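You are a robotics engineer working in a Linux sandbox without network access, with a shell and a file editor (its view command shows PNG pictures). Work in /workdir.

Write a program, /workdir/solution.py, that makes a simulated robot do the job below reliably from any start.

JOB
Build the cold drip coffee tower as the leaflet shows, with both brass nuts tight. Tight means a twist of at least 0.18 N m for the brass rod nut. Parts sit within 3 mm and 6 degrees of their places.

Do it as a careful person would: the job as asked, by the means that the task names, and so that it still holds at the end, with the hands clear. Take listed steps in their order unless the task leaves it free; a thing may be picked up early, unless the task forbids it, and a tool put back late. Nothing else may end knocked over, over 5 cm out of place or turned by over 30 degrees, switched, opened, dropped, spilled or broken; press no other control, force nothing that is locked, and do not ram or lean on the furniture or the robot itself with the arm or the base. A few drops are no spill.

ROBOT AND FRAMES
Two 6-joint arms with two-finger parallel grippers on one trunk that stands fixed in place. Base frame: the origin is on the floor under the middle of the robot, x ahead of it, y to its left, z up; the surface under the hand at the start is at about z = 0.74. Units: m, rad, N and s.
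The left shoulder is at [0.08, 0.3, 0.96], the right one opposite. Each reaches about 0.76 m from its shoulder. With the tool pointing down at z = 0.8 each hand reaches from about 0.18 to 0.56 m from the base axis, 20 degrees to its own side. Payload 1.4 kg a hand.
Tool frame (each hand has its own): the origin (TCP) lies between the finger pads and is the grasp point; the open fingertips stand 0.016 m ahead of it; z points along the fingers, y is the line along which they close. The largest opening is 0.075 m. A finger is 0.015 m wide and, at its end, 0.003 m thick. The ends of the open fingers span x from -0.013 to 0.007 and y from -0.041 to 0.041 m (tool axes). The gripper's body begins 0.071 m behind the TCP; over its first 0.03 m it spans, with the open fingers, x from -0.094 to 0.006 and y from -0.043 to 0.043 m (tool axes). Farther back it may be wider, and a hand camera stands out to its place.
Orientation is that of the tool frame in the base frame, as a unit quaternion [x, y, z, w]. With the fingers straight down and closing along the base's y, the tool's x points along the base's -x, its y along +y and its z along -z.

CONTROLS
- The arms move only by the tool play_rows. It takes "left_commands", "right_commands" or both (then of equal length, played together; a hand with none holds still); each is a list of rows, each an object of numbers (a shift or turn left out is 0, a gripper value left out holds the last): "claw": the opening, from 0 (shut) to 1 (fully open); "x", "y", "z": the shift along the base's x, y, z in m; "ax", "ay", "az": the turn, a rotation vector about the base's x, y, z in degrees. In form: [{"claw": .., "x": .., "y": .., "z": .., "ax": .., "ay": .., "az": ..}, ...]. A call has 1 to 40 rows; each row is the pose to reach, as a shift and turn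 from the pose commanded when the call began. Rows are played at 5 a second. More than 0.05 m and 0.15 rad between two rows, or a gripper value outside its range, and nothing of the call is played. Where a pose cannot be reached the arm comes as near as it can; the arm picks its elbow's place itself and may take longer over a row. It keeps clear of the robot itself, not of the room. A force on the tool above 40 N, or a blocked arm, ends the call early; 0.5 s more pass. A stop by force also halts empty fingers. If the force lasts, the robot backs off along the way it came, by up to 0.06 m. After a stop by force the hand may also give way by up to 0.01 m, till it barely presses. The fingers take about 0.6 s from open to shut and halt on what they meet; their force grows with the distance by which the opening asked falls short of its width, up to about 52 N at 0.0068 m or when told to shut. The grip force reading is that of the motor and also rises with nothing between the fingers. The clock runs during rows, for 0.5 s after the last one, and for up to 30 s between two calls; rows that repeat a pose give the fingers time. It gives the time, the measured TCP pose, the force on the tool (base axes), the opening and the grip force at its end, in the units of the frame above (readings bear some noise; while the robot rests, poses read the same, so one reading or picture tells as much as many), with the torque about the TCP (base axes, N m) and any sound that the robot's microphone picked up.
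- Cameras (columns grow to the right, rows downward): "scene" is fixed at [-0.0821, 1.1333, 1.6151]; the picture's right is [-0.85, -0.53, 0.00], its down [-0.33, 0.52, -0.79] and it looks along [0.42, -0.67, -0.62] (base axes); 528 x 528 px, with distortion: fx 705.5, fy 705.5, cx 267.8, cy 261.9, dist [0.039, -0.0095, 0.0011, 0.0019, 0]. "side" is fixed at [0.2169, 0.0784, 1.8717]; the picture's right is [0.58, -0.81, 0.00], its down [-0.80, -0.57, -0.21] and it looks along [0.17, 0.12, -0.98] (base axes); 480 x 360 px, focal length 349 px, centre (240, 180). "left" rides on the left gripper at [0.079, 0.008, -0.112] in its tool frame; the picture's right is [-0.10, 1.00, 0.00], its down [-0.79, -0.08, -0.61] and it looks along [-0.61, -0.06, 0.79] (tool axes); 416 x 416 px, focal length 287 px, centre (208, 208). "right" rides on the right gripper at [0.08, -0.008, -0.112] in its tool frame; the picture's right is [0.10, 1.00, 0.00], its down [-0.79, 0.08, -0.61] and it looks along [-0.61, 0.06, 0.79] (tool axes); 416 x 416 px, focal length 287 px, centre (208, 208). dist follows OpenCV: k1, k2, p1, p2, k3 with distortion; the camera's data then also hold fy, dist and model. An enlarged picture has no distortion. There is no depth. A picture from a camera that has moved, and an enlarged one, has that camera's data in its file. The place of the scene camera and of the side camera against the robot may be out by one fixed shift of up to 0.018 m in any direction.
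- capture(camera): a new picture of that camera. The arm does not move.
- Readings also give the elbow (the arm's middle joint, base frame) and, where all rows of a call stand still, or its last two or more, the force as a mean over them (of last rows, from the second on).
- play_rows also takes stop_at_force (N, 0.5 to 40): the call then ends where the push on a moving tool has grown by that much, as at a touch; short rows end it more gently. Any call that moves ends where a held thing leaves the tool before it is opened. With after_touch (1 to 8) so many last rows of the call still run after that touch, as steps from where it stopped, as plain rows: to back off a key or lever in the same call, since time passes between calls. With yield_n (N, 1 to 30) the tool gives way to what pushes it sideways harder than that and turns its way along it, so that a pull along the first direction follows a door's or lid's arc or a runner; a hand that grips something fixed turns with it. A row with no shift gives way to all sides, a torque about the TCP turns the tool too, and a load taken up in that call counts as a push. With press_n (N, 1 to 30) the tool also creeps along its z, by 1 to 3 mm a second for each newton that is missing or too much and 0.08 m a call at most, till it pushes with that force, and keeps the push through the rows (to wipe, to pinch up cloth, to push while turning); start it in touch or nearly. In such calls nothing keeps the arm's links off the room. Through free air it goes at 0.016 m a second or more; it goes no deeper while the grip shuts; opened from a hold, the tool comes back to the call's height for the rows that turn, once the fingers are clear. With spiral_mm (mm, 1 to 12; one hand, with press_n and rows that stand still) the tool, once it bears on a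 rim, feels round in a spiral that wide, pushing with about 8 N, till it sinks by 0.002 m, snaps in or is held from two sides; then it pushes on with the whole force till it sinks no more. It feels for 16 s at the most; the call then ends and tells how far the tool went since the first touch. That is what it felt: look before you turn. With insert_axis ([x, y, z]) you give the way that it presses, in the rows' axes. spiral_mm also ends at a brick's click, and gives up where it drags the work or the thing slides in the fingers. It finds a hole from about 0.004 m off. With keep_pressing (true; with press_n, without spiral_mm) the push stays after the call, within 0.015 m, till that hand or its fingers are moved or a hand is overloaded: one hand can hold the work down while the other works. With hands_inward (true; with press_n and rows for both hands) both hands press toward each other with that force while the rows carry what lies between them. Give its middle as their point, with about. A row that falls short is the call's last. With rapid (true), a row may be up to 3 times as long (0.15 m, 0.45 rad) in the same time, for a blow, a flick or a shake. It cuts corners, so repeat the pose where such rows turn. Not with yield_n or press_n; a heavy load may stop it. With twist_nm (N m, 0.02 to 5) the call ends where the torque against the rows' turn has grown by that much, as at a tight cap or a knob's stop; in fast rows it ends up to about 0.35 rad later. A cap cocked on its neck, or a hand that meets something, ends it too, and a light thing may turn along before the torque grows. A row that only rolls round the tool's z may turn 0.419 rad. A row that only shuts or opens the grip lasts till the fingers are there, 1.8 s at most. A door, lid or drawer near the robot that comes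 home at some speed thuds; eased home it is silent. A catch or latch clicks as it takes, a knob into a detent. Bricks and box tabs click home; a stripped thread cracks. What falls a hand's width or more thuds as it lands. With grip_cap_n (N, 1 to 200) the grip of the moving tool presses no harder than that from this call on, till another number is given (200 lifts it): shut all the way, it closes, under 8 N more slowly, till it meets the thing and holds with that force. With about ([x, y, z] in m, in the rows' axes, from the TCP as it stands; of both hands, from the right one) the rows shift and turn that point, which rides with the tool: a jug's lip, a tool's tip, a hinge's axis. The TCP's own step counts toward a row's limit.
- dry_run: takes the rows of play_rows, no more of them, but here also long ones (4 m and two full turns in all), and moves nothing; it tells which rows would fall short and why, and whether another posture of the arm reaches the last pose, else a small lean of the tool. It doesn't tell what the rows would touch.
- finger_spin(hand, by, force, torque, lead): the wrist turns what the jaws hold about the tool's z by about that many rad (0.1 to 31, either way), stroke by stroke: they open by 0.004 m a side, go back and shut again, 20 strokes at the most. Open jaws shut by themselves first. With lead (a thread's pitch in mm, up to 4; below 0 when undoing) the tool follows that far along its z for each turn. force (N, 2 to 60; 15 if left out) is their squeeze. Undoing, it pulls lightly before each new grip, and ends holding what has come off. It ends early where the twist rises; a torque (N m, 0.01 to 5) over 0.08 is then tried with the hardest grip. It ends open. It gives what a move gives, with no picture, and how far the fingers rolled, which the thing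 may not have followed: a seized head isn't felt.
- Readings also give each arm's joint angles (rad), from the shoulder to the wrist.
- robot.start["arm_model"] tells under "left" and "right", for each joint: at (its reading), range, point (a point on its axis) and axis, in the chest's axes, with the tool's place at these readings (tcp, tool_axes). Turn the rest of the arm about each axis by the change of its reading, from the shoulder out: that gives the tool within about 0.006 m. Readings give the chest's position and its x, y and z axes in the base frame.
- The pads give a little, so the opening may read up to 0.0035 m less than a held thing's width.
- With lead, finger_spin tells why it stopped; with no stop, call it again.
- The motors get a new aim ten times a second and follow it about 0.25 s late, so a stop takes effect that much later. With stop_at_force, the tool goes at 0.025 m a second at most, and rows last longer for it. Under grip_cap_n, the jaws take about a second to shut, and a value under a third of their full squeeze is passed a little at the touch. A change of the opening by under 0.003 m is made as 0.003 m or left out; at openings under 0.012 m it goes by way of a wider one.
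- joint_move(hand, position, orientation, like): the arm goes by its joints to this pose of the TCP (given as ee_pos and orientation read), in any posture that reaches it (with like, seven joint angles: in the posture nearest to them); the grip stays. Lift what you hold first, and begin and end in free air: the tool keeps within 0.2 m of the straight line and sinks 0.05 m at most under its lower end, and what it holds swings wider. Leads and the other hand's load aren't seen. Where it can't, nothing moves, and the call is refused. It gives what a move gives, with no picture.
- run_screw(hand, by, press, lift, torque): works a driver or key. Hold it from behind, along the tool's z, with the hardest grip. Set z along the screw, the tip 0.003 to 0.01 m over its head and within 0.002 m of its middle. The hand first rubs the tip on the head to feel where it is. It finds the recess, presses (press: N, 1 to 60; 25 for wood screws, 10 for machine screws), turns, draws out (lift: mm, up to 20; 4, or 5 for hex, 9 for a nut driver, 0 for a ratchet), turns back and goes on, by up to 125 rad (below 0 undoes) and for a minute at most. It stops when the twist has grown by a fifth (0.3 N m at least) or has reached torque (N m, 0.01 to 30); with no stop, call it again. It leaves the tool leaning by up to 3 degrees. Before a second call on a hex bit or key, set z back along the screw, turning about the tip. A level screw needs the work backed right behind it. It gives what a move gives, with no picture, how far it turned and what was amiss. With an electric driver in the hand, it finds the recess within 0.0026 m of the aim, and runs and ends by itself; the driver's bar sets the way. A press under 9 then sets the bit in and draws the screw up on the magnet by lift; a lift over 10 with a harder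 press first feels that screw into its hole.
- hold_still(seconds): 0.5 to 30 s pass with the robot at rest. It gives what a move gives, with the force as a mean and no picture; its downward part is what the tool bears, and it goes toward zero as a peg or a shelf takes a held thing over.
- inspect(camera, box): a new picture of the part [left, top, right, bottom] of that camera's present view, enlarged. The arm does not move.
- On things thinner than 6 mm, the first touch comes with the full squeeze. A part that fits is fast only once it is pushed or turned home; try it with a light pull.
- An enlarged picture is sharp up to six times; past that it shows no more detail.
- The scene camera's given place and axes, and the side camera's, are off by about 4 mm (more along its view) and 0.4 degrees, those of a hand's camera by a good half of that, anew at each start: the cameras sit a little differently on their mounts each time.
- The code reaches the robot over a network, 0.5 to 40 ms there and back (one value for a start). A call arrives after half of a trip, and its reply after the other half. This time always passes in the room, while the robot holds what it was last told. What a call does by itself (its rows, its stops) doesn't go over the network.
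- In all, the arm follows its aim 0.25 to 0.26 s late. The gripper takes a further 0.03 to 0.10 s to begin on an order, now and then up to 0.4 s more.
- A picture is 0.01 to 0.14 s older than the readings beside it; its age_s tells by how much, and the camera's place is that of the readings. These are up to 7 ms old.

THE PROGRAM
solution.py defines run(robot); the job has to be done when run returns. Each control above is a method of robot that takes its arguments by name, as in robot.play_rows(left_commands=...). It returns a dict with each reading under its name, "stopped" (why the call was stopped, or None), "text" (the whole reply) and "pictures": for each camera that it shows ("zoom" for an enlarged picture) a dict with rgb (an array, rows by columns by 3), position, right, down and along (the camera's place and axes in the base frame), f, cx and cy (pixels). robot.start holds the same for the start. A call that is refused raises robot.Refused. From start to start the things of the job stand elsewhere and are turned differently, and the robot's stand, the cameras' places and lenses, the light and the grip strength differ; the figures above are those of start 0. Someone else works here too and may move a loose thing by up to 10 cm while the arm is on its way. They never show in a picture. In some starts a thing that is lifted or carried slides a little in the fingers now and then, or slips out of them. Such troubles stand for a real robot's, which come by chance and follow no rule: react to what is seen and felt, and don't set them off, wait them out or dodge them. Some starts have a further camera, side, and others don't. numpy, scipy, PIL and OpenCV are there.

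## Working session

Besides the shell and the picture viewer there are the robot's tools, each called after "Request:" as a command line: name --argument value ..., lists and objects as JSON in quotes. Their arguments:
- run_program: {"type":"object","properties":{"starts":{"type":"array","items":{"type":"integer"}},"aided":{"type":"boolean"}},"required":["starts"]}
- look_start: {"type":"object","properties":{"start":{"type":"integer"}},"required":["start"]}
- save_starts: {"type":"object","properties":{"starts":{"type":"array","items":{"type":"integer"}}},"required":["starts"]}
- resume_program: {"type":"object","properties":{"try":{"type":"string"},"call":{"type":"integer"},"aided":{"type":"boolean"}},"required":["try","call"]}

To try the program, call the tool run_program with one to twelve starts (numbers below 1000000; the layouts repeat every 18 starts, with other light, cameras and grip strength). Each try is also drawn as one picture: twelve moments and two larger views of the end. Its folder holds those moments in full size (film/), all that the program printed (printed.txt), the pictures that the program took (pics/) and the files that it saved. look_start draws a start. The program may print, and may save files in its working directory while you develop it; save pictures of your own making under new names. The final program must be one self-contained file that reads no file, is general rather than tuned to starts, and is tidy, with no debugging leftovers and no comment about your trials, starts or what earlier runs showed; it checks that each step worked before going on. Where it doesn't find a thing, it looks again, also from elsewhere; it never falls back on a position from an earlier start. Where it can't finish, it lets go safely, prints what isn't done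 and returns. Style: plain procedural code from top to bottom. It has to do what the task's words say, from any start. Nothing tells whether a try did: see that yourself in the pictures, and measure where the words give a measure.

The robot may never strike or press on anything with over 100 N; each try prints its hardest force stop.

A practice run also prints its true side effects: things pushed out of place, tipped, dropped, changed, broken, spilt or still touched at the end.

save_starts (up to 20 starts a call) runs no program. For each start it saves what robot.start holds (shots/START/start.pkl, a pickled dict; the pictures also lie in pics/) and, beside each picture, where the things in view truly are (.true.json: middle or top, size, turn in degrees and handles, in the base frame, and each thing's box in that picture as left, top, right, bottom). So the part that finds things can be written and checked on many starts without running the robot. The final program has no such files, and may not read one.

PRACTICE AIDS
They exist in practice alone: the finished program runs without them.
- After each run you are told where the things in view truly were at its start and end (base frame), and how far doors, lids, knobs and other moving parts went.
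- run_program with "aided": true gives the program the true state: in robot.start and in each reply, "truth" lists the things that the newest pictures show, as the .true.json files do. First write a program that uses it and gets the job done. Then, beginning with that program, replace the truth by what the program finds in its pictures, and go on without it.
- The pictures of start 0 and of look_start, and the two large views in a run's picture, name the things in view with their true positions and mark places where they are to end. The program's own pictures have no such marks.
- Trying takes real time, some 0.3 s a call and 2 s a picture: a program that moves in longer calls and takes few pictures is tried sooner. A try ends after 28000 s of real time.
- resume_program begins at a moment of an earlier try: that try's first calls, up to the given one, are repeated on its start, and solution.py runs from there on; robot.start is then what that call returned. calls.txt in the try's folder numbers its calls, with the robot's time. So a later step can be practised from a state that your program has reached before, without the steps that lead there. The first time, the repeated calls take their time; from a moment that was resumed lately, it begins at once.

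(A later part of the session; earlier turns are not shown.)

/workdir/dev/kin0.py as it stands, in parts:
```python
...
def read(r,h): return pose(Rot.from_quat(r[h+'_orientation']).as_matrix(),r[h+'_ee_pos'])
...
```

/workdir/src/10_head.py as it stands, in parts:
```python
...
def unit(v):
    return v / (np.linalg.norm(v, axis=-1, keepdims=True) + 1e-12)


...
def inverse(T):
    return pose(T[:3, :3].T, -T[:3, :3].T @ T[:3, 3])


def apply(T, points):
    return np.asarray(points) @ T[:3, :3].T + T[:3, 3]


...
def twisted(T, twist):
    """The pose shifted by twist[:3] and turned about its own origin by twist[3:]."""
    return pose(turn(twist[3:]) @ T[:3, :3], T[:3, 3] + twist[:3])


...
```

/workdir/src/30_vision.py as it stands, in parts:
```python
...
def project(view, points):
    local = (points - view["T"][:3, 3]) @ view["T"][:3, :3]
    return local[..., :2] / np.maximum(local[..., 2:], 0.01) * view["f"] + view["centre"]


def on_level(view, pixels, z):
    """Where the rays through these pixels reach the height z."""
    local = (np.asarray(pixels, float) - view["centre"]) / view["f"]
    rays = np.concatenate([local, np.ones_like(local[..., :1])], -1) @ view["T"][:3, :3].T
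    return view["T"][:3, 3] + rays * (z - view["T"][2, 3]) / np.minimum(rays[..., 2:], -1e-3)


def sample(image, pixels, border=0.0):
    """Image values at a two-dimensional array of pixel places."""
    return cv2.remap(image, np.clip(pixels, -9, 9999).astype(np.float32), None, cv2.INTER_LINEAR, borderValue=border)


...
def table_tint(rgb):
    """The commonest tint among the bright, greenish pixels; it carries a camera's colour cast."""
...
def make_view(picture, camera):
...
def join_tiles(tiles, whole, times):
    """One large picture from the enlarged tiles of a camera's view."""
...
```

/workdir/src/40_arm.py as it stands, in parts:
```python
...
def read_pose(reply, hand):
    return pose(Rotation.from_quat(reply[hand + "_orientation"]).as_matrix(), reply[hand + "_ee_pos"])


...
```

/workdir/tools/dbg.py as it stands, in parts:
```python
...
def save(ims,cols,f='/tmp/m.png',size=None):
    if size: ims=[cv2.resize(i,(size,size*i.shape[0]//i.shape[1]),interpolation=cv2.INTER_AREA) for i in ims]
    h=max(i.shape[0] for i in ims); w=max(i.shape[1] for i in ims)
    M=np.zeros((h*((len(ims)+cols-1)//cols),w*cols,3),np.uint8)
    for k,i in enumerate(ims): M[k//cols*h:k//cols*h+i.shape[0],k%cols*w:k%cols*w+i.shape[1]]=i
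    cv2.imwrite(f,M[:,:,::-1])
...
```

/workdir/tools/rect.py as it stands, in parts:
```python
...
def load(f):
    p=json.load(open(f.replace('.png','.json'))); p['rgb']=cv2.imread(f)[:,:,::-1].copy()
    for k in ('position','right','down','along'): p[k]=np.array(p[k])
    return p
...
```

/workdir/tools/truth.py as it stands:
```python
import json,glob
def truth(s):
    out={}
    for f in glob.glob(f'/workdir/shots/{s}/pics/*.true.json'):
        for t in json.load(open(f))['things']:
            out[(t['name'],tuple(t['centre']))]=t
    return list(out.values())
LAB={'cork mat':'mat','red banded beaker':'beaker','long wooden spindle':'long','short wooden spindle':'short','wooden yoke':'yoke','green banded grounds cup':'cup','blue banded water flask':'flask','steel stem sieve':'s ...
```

View /workdir/start0/pics/000_scene.png

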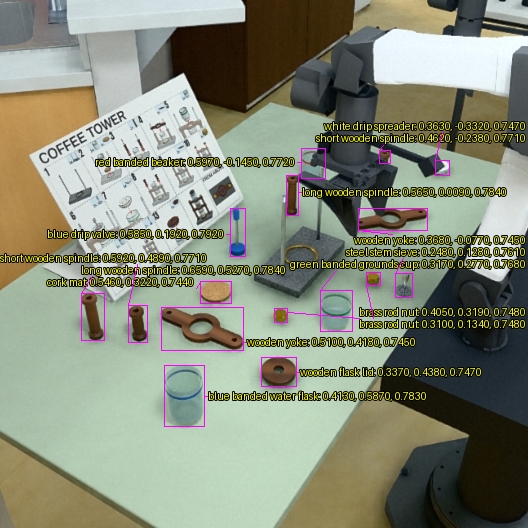

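```bash
cd /workdir; cat solution.py; cat dev/kin0.py; cat tools/mont.py; ls runs/006_start7 runs/006_start7/pics | head -30; ls shots/0 shots/0/pics; cat shots/0/pics/*scene*.true.json | head -c 1500
```

```text
import numpy as np, pickle, time, cv2
from scipy.spatial.transform import Rotation as Rot
np.set_printoptions(precision=4, suppress=True, linewidth=200)
def rot(v): return cv2.Rodrigues(np.asarray(v,float))[0]
def rotvec(R): return Rot.from_matrix(R).as_rotvec()
def pose(R,p):
    T=np.eye(4); T[:3,:3]=R; T[:3,3]=p; return T
J=[0,1,3,4,5,6]
def model(start,h):
    m=start['arm_model'][h]; c=np.array([0,0,.96])
    ax=np.array(m['axis'])[J]; ax/=np.linalg.norm(ax,axis=1)[:,None]
    return dict(at=np.array(m['at'])[J],rng=np.array(m['range'])[J],pt=np.array(m['point'])[J]+c,ax=ax,T=pose(Rot.from_matrix(np.array(m['tool_axes']).T).as_matrix(),np.array(m['tcp'])+c))
def fk(m,q,jac=False):
    T=np.eye(4); A=[];P=[]
    for i in range(6):
        A.append(T[:3,:3]@m['ax'][i]);P.append(T[:3,:3]@m['pt'][i]+T[:3,3])
        R=rot(m['ax'][i]*(q[i]-m['at'][i])); T=T@pose(R,m['pt'][i]-R@m['pt'][i])
    T=T@m['T']
    if jac:
        A=np.array(A);P=np.array(P)
        return T,np.vstack([np.cross(A,T[:3,3]-P).T,A.T]),P
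    return T
def ik(m,T,q):
    q=np.array(q,float)
    for _ in range(60):
        F,Jm,_=fk(m,q,True); e=np.r_[T[:3,3]-F[:3,3],rotvec(T[:3,:3]@F[:3,:3].T)]
        if np.abs(e).max()<1e-6: break
        d=np.linalg.solve(Jm.T@Jm+1e-5*np.eye(6),Jm.T@e); d*=min(1,.4/np.abs(d).max())
        q=np.clip(q+d,m['rng'][:,0],m['rng'][:,1])
    return q,np.abs(e).max()<1e-4
def tool(p,head,tilt,roll=0):
    return pose(rot([0,0,np.radians(head)])@rot([0,-np.radians(tilt),0])@np.diag([-1.,1,-1])@rot([0,0,np.radians(roll)]),p)
def read(r,h): return pose(Rot.from_quat(r[h+'_orientation']).as_matrix(),r[h+'_ee_pos'])
def qq(r,h): return np.array(r[h+'_joint angles'])[J]
def row(T0,T,claw=None):
    d=T[:3,3]-T0[:3,3]; a=np.degrees(rotvec(T[:3,:3]@T0[:3,:3].T))
    r=dict(zip(('x','y','z','ax','ay','az'),map(float,np.r_[d,a])))
    if claw is not None: r['claw']=claw
    return r
CMD={}; LOG=[]
def go(robot,h,T,claw=None,step=.04,tag='',**kw):
    T0=CMD[h]; d=T[:3,3]-T0[:3,3]; a=rotvec(T[:3,:3]@T0[:3,:3].T)
    n=max(1,int(np.ceil(max(np.linalg.norm(d)/step,np.linalg.norm(a)/.13))))
    rows=[row(T0,pose(rot(a*k/n)@T0[:3,:3],T0[:3,3]+d*k/n),claw) for k in range(1,n+1)]
    t=time.time(); r=robot.play_rows(**{h+'_commands':rows},**kw); CMD[h]=T.copy()
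    LOG.append(dict(h=h,cmd=T.copy(),r=r,tag=tag,dt=time.time()-t)); return r
def jm(robot,h,T,tag=''):
    t=time.time(); r=robot.joint_move(hand=h,position=list(map(float,T[:3,3])),orientation=list(map(float,Rot.from_matrix(T[:3,:3]).as_quat()))); CMD[h]=T.copy()
    LOG.append(dict(h=h,cmd=T.copy(),r=r,tag=tag,dt=time.time()-t)); return r
def shift(T,d):
    T=T.copy(); T[:3,3]+=d; return T
def run(robot):
    h='right'; m=model(robot.start,h); out=dict(start=robot.start,grip=[])
    CMD['left']=read(robot.start,'left'); jm(robot,'left',tool([.12,.58,1.03],78,15))
    CMD[h]=read(robot.start,h); go(robot,h,shift(CMD[h],[0,0,.06]))
    r=jm(robot,h,tool([.4,-.45,1.0],-20,15))
    def joint_go(h,q1,claw):
        q0,_=ik(m,CMD[h],qq(r,h)); n=int(np.abs(q1-q0).sum()/.12)+2
        path=[fk(m,q0+(q1-q0)*k/n) for k in range(1,n+1)]+[fk(m,q1)]*2
        for a in range(0,len(path),40):
            rr=robot.play_rows(**{h+'_commands':[row(CMD[h],T,claw) for T in path[a:a+40]]}); CMD[h]=path[a:a+40][-1]
        return rr
    rolls=[-1.9,-1.2,-.5,.2,.9,1.6]
    for pitch,p in ((5,[.46,-.48,.88]),(55,[.58,-.54,.9]),(105,[.62,-.54,1.0])):
        q,ok=ik(m,tool(p,-24,pitch),m['at']); print(ok,q)
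        for k,a in enumerate(rolls):
            q[5]=a
            for claw in ((1,0) if k%2==0 else (0,1)):
                r=joint_go(h,q.copy(),claw); T=read(r,h); X=T[:3,:3]@[-.02,0,-.11]+T[:3,3]; pics={}
                for c,w,hh in (('scene',130,130),('side',120,90)):
                    P=robot.start['pictures'][c]; d=X-P['position']; z=d@P['along']; H,W=P['rgb'].shape[:2]
                    u=int(np.clip(P['cx']+P['f']*(d@P['right'])/z,w,W-w)); v=int(np.clip(P['cy']+P['f']*(d@P['down'])/z,hh,H-hh))
                    pics[c]=robot.inspect(camera=c,box=[u-w,v-hh,u+w,v+hh])['pictures']['zoom']
                if k==2: pics[h]=robot.capture(camera=h)['pictures'][h]
                out['grip'].append(dict(r=r,qc=q.copy(),claw=claw,pics=pics))
        rolls=rolls[::-1]
    pickle.dump(out,open('log.pkl','wb'))
import numpy as np, pickle, time, cv2
from scipy.spatial.transform import Rotation as Rot
np.set_printoptions(precision=4, suppress=True, linewidth=200)
def rot(v): return cv2.Rodrigues(np.asarray(v,float))[0]
def rotvec(R): return Rot.from_matrix(R).as_rotvec()
def pose(R,p):
    T=np.eye(4); T[:3,:3]=R; T[:3,3]=p; return T
J=[0,1,3,4,5,6]
def model(start,h):
    m=start['arm_model'][h]; c=np.array([0,0,.96])
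    ax=np.array(m['axis'])[J]; ax/=np.linalg.norm(ax,axis=1)[:,None]
    return dict(at=np.array(m['at'])[J],rng=np.array(m['range'])[J],pt=np.array(m['point'])[J]+c,ax=ax,T=pose(Rot.from_matrix(np.array(m['tool_axes']).T).as_matrix(),np.array(m['tcp'])+c))
def fk(m,q,jac=False):
    T=np.eye(4); A=[];P=[]
    for i in range(6):
        A.append(T[:3,:3]@m['ax'][i]);P.append(T[:3,:3]@m['pt'][i]+T[:3,3])
        R=rot(m['ax'][i]*(q[i]-m['at'][i])); T=T@pose(R,m['pt'][i]-R@m['pt'][i])
    T=T@m['T']
    if jac:
        A=np.array(A);P=np.array(P)
        return T,np.vstack([np.cross(A,T[:3,3]-P).T,A.T]),P
    return T
def ik(m,T,q):
    q=np.array(q,float)
    for _ in range(60):
        F,Jm,_=fk(m,q,True); e=np.r_[T[:3,3]-F[:3,3],rotvec(T[:3,:3]@F[:3,:3].T)]
        if np.abs(e).max()<1e-6: break
        d=np.linalg.solve(Jm.T@Jm+1e-5*np.eye(6),Jm.T@e); d*=min(1,.4/np.abs(d).max())
        q=np.clip(q+d,m['rng'][:,0],m['rng'][:,1])
    return q,np.abs(e).max()<1e-4
def tool(p,head,tilt,roll=0):
    return pose(rot([0,0,np.radians(head)])@rot([0,-np.radians(tilt),0])@np.diag([-1.,1,-1])@rot([0,0,np.radians(roll)]),p)
def read(r,h): return pose(Rot.from_quat(r[h+'_orientation']).as_matrix(),r[h+'_ee_pos'])
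def qq(r,h): return np.array(r[h+'_joint angles'])[J]
def row(T0,T,claw=None):
    d=T[:3,3]-T0[:3,3]; a=np.degrees(rotvec(T[:3,:3]@T0[:3,:3].T))
    r=dict(zip(('x','y','z','ax','ay','az'),map(float,np.r_[d,a])))
    if claw is not None: r['claw']=claw
    return r
CMD={}; LOG=[]
def go(robot,h,T,claw=None,step=.04,tag='',**kw):
    T0=CMD[h]; d=T[:3,3]-T0[:3,3]; a=rotvec(T[:3,:3]@T0[:3,:3].T)
    n=max(1,int(np.ceil(max(np.linalg.norm(d)/step,np.linalg.norm(a)/.13))))
    rows=[row(T0,pose(rot(a*k/n)@T0[:3,:3],T0[:3,3]+d*k/n),claw) for k in range(1,n+1)]
    t=time.time(); r=robot.play_rows(**{h+'_commands':rows},**kw); CMD[h]=T.copy()
    LOG.append(dict(h=h,cmd=T.copy(),r=r,tag=tag,dt=time.time()-t)); return r
def jm(robot,h,T,tag=''):
    t=time.time(); r=robot.joint_move(hand=h,position=list(map(float,T[:3,3])),orientation=list(map(float,Rot.from_matrix(T[:3,:3]).as_quat()))); CMD[h]=T.copy()
    LOG.append(dict(h=h,cmd=T.copy(),r=r,tag=tag,dt=time.time()-t)); return r
def shift(T,d):
    T=T.copy(); T[:3,3]+=d; return T
import sys
from PIL import Image, ImageDraw
def mont(files, out, cols=3, size=None, label=True):
    ims=[Image.open(f).convert('RGB') if isinstance(f,str) else f for f in files]
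    if size: ims=[im.resize((size,int(size*im.height/im.width)),Image.LANCZOS) for im in ims]
    w=max(i.width for i in ims);h=max(i.height for i in ims)
    rows=(len(ims)+cols-1)//cols
    M=Image.new('RGB',(w*min(cols,len(ims)),h*rows))
    d=ImageDraw.Draw(M)
    for k,im in enumerate(ims):
        M.paste(im,(k%cols*w,k//cols*h))
        if label and isinstance(files[k],str): d.text((k%cols*w+2,k//cols*h+2),files[k][-32:],fill=(255,0,255))
    M.save(out)
if __name__=='__main__':
    mont(sys.argv[4:],sys.argv[1],int(sys.argv[2]),int(sys.argv[3]) or None)
runs/006_start7:
calls.txt
film
film.png
log.pkl
pics
printed.txt
solution.py

runs/006_start7/pics:
000_left.json
000_left.png
000_right.json
000_right.png
000_scene.json
000_scene.png
000_side.json
000_side.png
006_zoom.json
006_zoom.png
007_zoom.json
007_zoom.png
008_zoom.json
008_zoom.png
009_zoom.json
009_zoom.png
010_zoom.json
010_zoom.png
011_zoom.json
011_zoom.png
shots/0:
pics
start.pkl

shots/0/pics:
000_left.json
000_left.png
000_left.true.json
000_right.json
000_right.png
000_right.true.json
000_scene.json
000_scene.png
000_scene.true.json
000_side.json
000_side.png
000_side.true.json
{"time_s": 0.0, "things": [{"name": "cork mat", "centre": [0.546, 0.322, 0.744], "size": [0.058, 0.058, 0.009], "yaw": -111.0, "tilt": 0, "foot_top_z": [0.74, 0.749], "box": [200, 281, 231, 303]}, {"name": "red banded beaker", "centre": [0.597, -0.145, 0.772], "size": [0.056, 0.056, 0.065], "yaw": 15.0, "tilt": 0, "foot_top_z": [0.74, 0.805], "box": [301, 148, 325, 178]}, {"name": "long wooden spindle", "centre": [0.659, 0.527, 0.784], "size": [0.026, 0.026, 0.088], "yaw": -102.0, "tilt": 0, "foot_top_z": [0.74, 0.828], "box": [81, 293, 104, 340]}, {"name": "short wooden spindle", "centre": [0.592, 0.489, 0.771], "size":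 [0.026, 0.026, 0.062], "yaw": -59.0, "tilt": 0, "foot_top_z": [0.74, 0.802], "box": [128, 305, 147, 342]}, {"name": "wooden yoke", "centre": [0.51, 0.418, 0.745], "size": [0.17, 0.068, 0.01], "yaw": 2.0, "tilt": 0, "foot_top_z": [0.74, 0.75], "box": [161, 307, 243, 350]}, {"name": "long wooden spindle", "centre": [0.565, 0.009, 0.784], "size": [0.026, 0.026, 0.088], "yaw": 18.0, "tilt": 0, "foot_top_z": [0.74, 0.828], "box": [286, 175, 298, 215]}, {"name": "short wooden spindle", "centre": [0.462, -0.238, 0.771], "size": [0.026, 0.026, 0.062], "yaw": -68.0, "tilt": 0, "foot_top_z": [0.74, 0.802], "box": [379, 150, 390, 163]}, {"name": "wooden yoke", "centre": [0.368, -0.077, 0.745], "size": [0.17, 0.068, 0.01], "yaw": 49.0, "tilt": 0, "foot_top_z": [0.74, 0.75], "box": [358, 208, 427, 230]}, {"name": "green banded grounds cup", "centre": [0.317, 0.277, 0.768]
```

```bash
cd /workdir; cat > /tmp/a.py <<'E'
exec(open('/workdir/tools/dbg.py').read())
ims=[]
for s in (7,13,3):
    L=pickle.load(open(f'runs/006_start{s}/log.pkl','rb'))
    print(L.keys(), type(L['tiles']), {k:len(v) for k,v in L['tiles'].items()} if isinstance(L['tiles'],dict) else '')
    for c in ('scene','side'):
        t=L['tiles'][c]
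        t=[x if isinstance(x,dict) else x[1] for x in t]
        J=join_tiles(t,L['start']['pictures'][c],3)
        ims.append(np.clip(J['rgb'],0,255).astype(np.uint8))
save(ims[::2]+ims[1::2],3,size=600)
E
python3 /tmp/a.py
```

```text
dict_keys(['start', 'tiles', 'views', 'small', 'grip']) <class 'dict'> {'scene': 9, 'side': 9}
dict_keys(['start', 'tiles', 'views', 'small', 'grip']) <class 'dict'> {'scene': 9, 'side': 9}
dict_keys(['start', 'tiles', 'views', 'small', 'grip']) <class 'dict'> {'scene': 9, 'side': 9}
```

View /tmp/m.png

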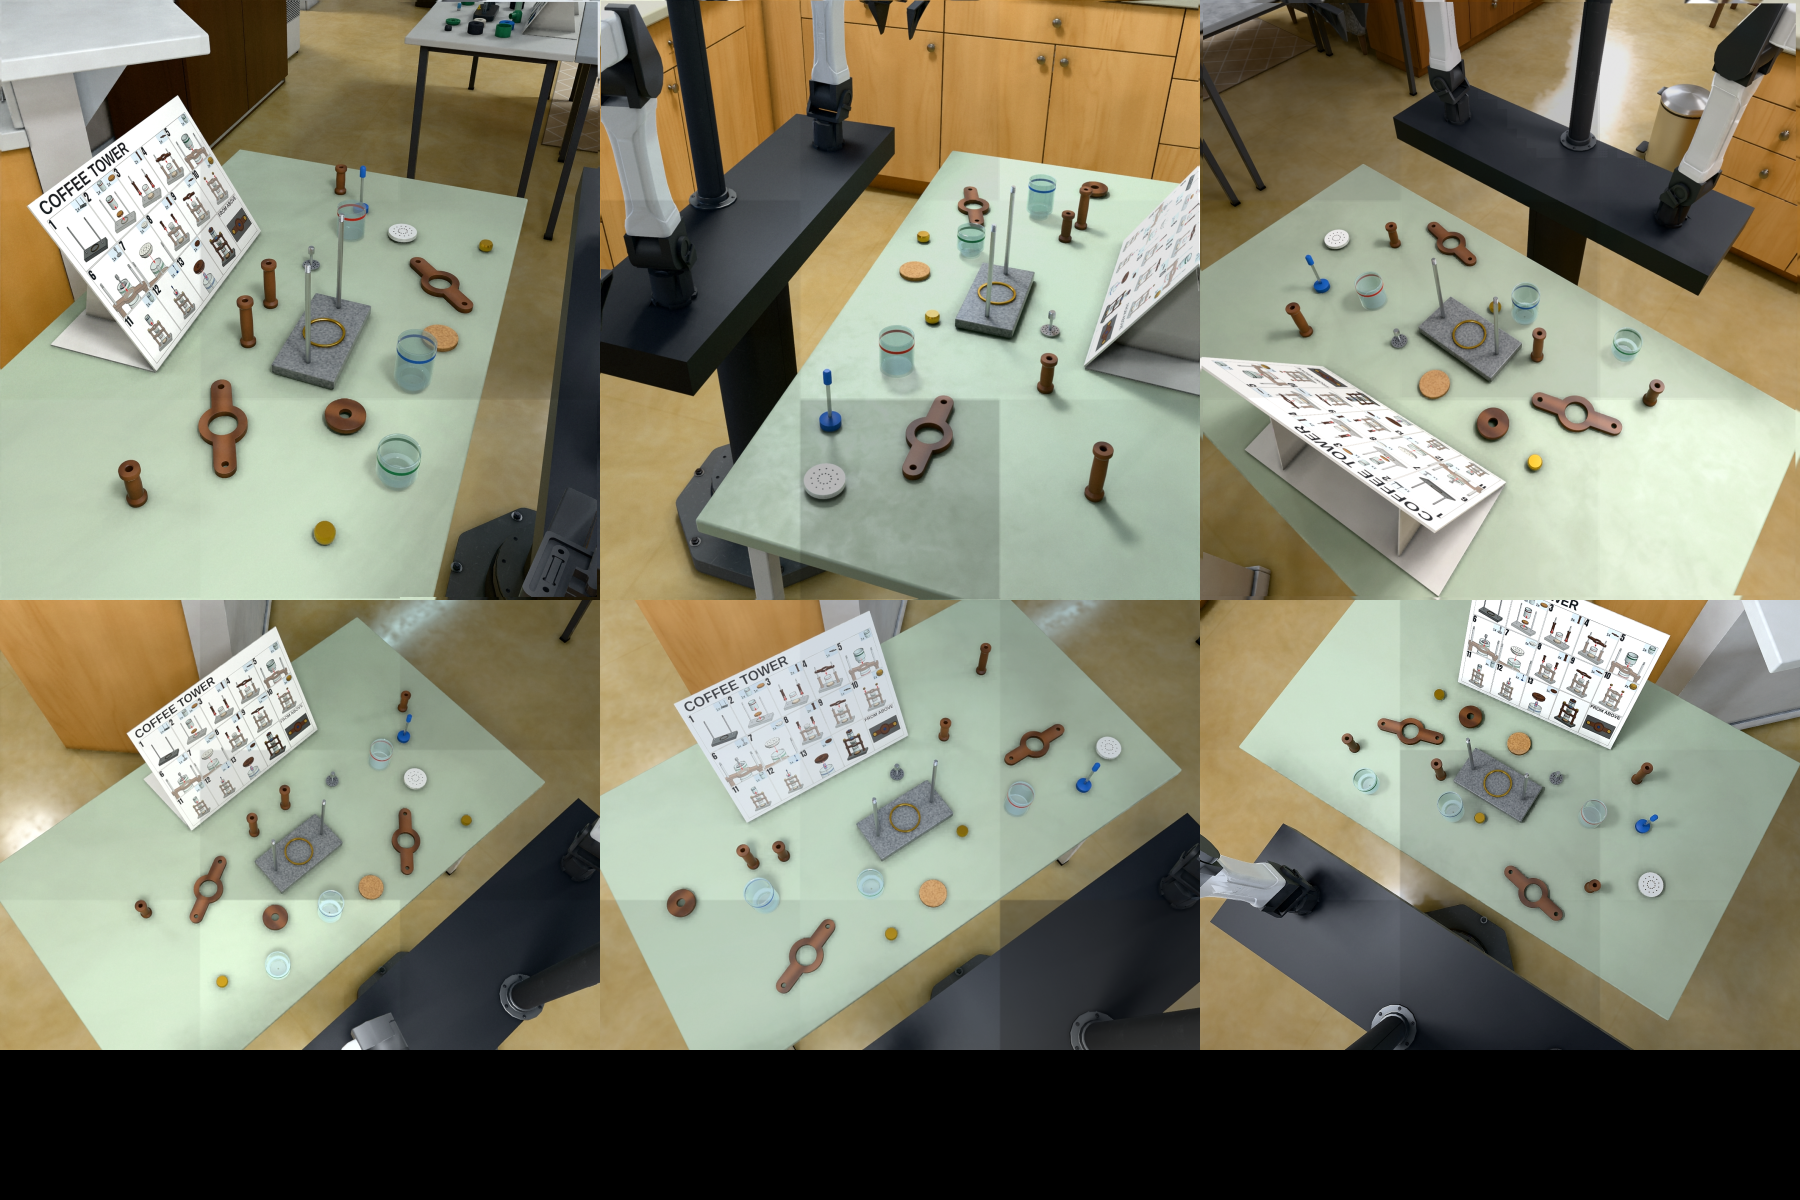

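```bash
cd /workdir; cat > /tmp/a.py <<'E'
exec(open('/workdir/tools/dbg.py').read())
np.set_printoptions(precision=3)
def V(s):
    L=pickle.load(open(f'shots/{s}/start.pkl','rb'))
    out=[]
    for c in ('scene','side'):
        TABLE_TINT[c]=table_tint(L['pictures'][c]['rgb']); out.append(make_view(L['pictures'][c],c))
    return out
def tri(vs,a,b):
    A=np.zeros((3,3));B=np.zeros(3)
    for v,p in zip(vs,(np.array(a)*528/600,np.array(b)*480/600)):
        o=v['T'][:3,3]; d=unit(on_level(v,p,0)-o); M=np.eye(3)-np.outer(d,d); A+=M;B+=M@o
    return np.linalg.solve(A,B)
v=V(7)
P=[tri(v,a,b) for a,b in [((28,203),(127,131)),((178,96),(276,27)),((156,370),(191,230)),((261,234),(317,129)),((527,199),(544,182)),((240,150),(358,17)),((51,343),(144,180))]]
print(np.array(P)); print(np.linalg.norm(P[0]-P[1]),np.linalg.norm(P[2]-P[3]),P[0]-P[2],P[1]-P[3],np.linalg.norm(P[0]-P[2]))
v=V(3)
P=[tri(v,a,b) for a,b in [((307,483),(257,85)),((82,361),(413,150)),((0,357),(470,36)),((497,276),(83,224)),((163,164),(468,419))]]
print(np.array(P)); print(np.linalg.norm(P[0]-P[1]),P[2]-P[1])
print(on_level(v[0],np.array([(194,117),(497,276),(553,208),(378,140)])*528/600,P[3][2]))
print(on_level(v[1],np.array([(39,146),(468,419),(600,160)])*480/600,.74))
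v=V(13)
print(on_level(v[1],np.array([(581,170),(120,222),(309,135)])*480/600,.74), on_level(v[0],np.array([(97,520),(352,151)])*528/600,.74))
E
python3 /tmp/a.py; python3 tools/mont.py /tmp/m.png 6 330 $(for s in $(seq 0 17); do echo shots/$s/pics/000_scene.png; done)
```

```text
[[ 0.875  0.277  0.998]
 [ 0.889 -0.143  0.993]
 [ 0.719  0.277  0.738]
 [ 0.74  -0.151  0.725]
 [ 0.249 -0.477  0.736]
 [ 0.954 -0.493  0.72 ]
 [ 0.909  0.285  0.736]]
0.4205825706245276 0.4281881375242996 [0.157 0.001 0.259] [0.149 0.008 0.269] 0.3028440967612191
[[ 0.677  0.347  0.743]
 [ 0.745 -0.097  0.778]
 [ 0.868 -0.051  1.01 ]
 [ 0.165  0.429  0.866]
 [ 0.247 -0.475  0.755]]
0.45004515453943367 [0.123 0.046 0.232]
[[ 0.147 -0.425  0.866]
 [ 0.171  0.424  0.866]
 [-0.083  0.44   0.866]
 [-0.06   0.007  0.866]]
[[ 0.254  0.716  0.74 ]
 [ 0.25  -0.483  0.74 ]
 [ 0.956 -0.484  0.74 ]]
[[ 0.246 -0.599  0.74 ]
 [ 0.73   0.345  0.74 ]
 [ 0.68  -0.131  0.74 ]] [[ 0.235 -0.581  0.74 ]
 [ 0.228  0.642  0.74 ]]
```

View /tmp/m.png

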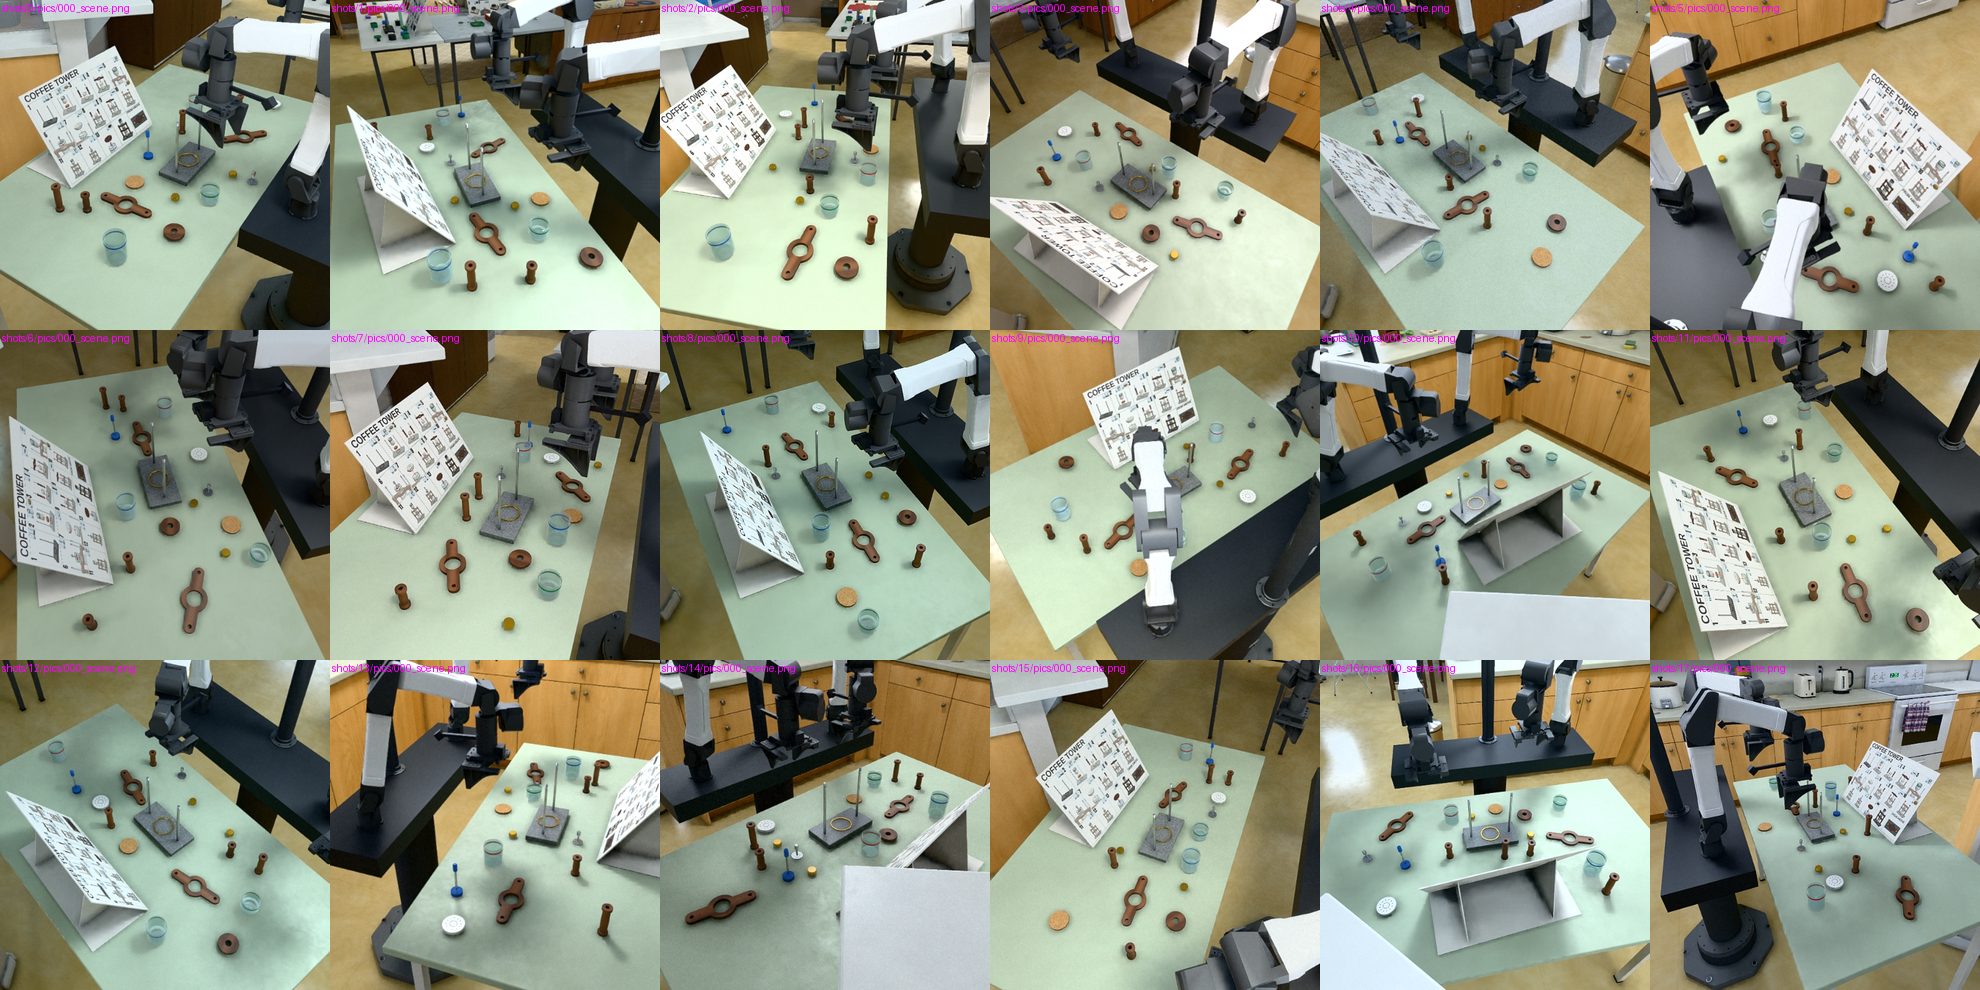

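```bash
cd /workdir
cat > /tmp/a.py <<'E'
exec(open('/workdir/tools/dbg.py').read())
# average of start pictures warped on the finger's inner-face planes
ims=[]
for h in HANDS:
    acc=[[],[]];raw=[]
    for s in range(18):
        S=pickle.load(open(f'shots/{s}/start.pkl','rb')); TABLE_TINT[h]=(0,0)
        v=make_view(S['pictures'][h],h); T=read_pose(S,h)
        for k,sg in enumerate((1,-1)):
            x,z=np.meshgrid(np.arange(-30,20,.125),np.arange(25,-25,-.125))
            P=np.stack([x,0*x+sg*37.5,z],-1)*MM
            acc[k].append(sample(S['pictures'][h]['rgb'].astype(np.float32),project(v,apply(T,P))))
        raw.append(S['pictures'][h]['rgb'])
    for k in range(2):
        I=np.clip(np.median(acc[k],0)*2,0,255).astype(np.uint8)
        I[40::80]=(255,0,0); I[:,::80]=(255,0,0); I[200]=(0,0,255); I[:,240]=(0,0,255); ims.append(I)
L=pickle.load(open('runs/007_start13/log.pkl','rb'))
P=[g['pics']['right'] for g in L['grip'] if 'right' in g['pics']]
for p in P[:2]:
    I=cv2.resize((255*(p['rgb'][140:340,10:410]/255)**.6).astype(np.uint8),None,fx=2,fy=2,interpolation=cv2.INTER_CUBIC); ims+= [I[:,:400],I[:,400:]]
save(ims,4)
E
python3 /tmp/a.py
```

```text
(no output)
```

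View /tmp/m.png

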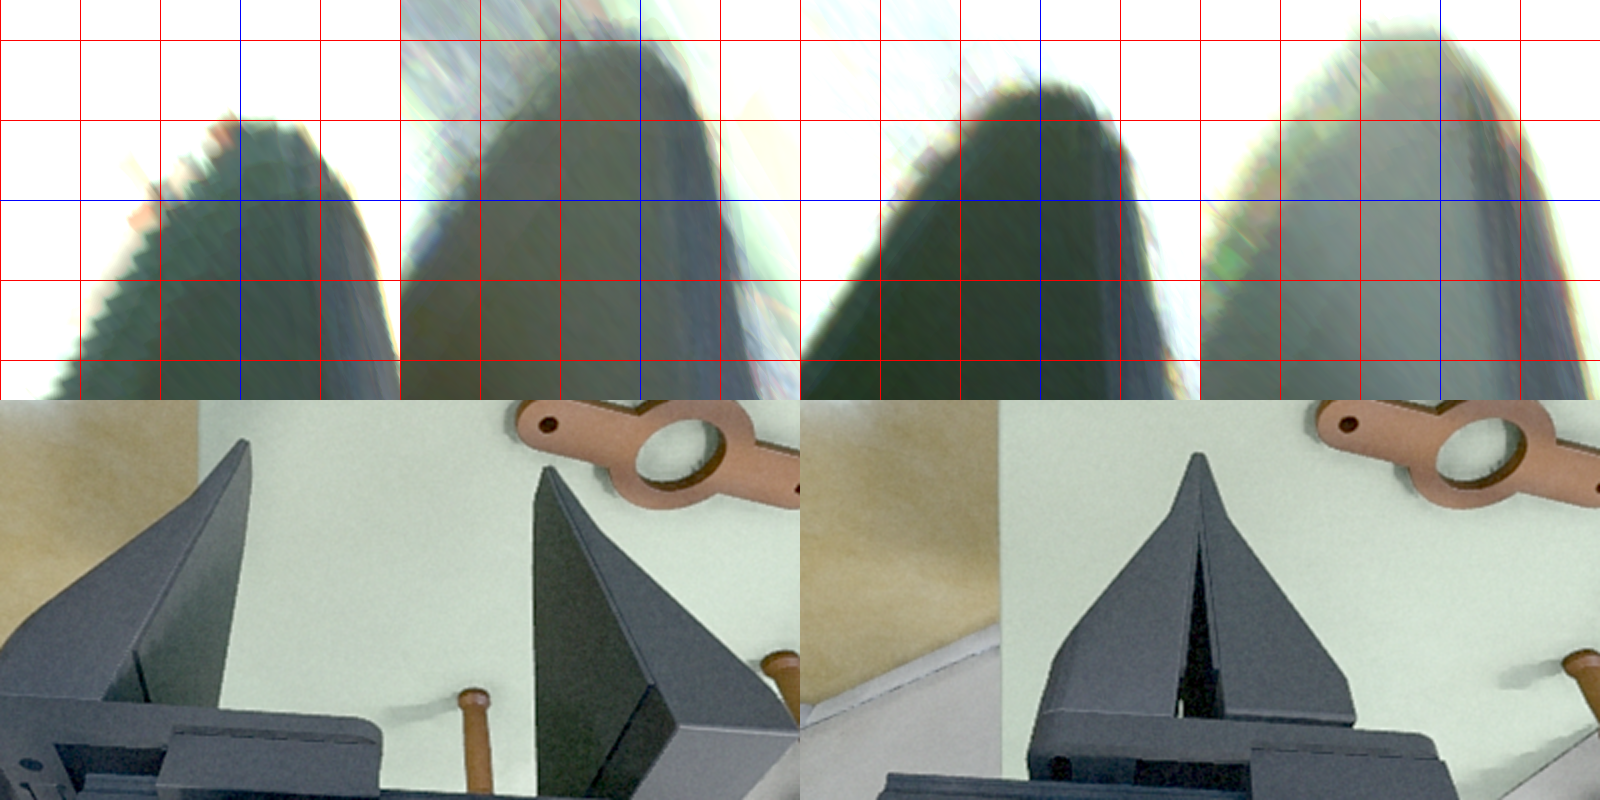

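```bash
cd /workdir; cat > /tmp/a.py <<'E'
exec(open('/workdir/tools/dbg.py').read())
from scipy.optimize import least_squares
L=pickle.load(open('runs/007_start13/log.pkl','rb'))
g=[g for g in L['grip'] if 'right' in g['pics']][0]; TABLE_TINT['right']=(0,0)
v=make_view(g['pics']['right'],'right'); v['T']=inverse(read_pose(g['r'],'right'))@v['T']; T0=v['T'].copy()
A=np.array([(241,40),(249,42),(252,70),(190,96),(32,218),(135,248)])/2+[10,140]-.5
B=np.array([(552,67),(544,68),(535,100),(603,131),(778,288),(652,283)])/2+[10,140]-.5
def res(x):
    v['T']=twisted(T0,np.r_[0,x[0]*MM,0,x[1:4]*.004]); P=x[4:].reshape(-1,3)*MM
    return np.r_[(project(v,P*[1,-1,1])-A[:5]).ravel(),(project(v,P)-B[:5]).ravel(),x[1:4]]
r=least_squares(res,np.r_[0,0,0,0,[0,40,0]*5]); print(r.x[:4],r.x[4:].reshape(-1,3),r.fun)
def onplane(px,ax,val):
    d=np.r_[(np.array(px)/2+[10,140]-.5-v['centre'])/v['f'],1]@v['T'][:3,:3].T; o=v['T'][:3,3]; return (o+d*(val*MM-o[ax])/d[ax])/MM
for y in (37.5,38.5,39.5,40.5):
    print(y,[onplane(p,1,-y)[::2] for p in [(249,42),(252,70),(247,140),(218,308)]],[onplane(p,1,y)[::2] for p in [(544,68),(535,100),(533,170),(537,385)]])
E
python3 /tmp/a.py
```

```text
[ 0.28  2.5  -0.   -1.68] [[  4.82  40.88  20.19]
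 [  4.23  38.93  20.45]
 [ -3.4   38.04  17.77]
 [ 10.52  42.99 -14.95]
 [ 30.71  41.38 -69.78]] [ 0.09 -0.88  0.07 -0.73 -0.07  0.73  0.07 -0.79 -0.21  2.63 -0.09  0.91 -0.07  0.76  0.07 -0.75 -0.08  0.82  0.22 -2.82  2.5  -0.   -1.68]
37.5 [array([ 7.32, 14.25]), array([-1.67, 15.76]), array([-17.16,   6.03]), array([-38.65, -30.53])] [array([ 6.87, 16.57]), array([-2.75, 15.99]), array([-15.12,   1.63]), array([-42.6 , -42.08])]
38.5 [array([ 4.96, 18.41]), array([-4.33, 19.97]), array([-20.33,   9.92]), array([-42.53, -27.84])] [array([ 5.26, 19.45]), array([-4.58, 18.86]), array([-17.23,   4.18]), array([-45.32, -40.52])]
39.5 [array([ 2.59, 22.57]), array([-6.99, 24.18]), array([-23.5,  13.8]), array([-46.4 , -25.16])] [array([ 3.64, 22.32]), array([-6.41, 21.72]), array([-19.34,   6.72]), array([-48.05, -38.95])]
40.5 [array([ 0.23, 26.73]), array([-9.65, 28.39]), array([-26.67,  17.69]), array([-50.28, -22.48])] [array([ 2.02, 25.2 ]), array([-8.24, 24.59]), array([-21.45,   9.26]), array([-50.77, -37.39])]
```

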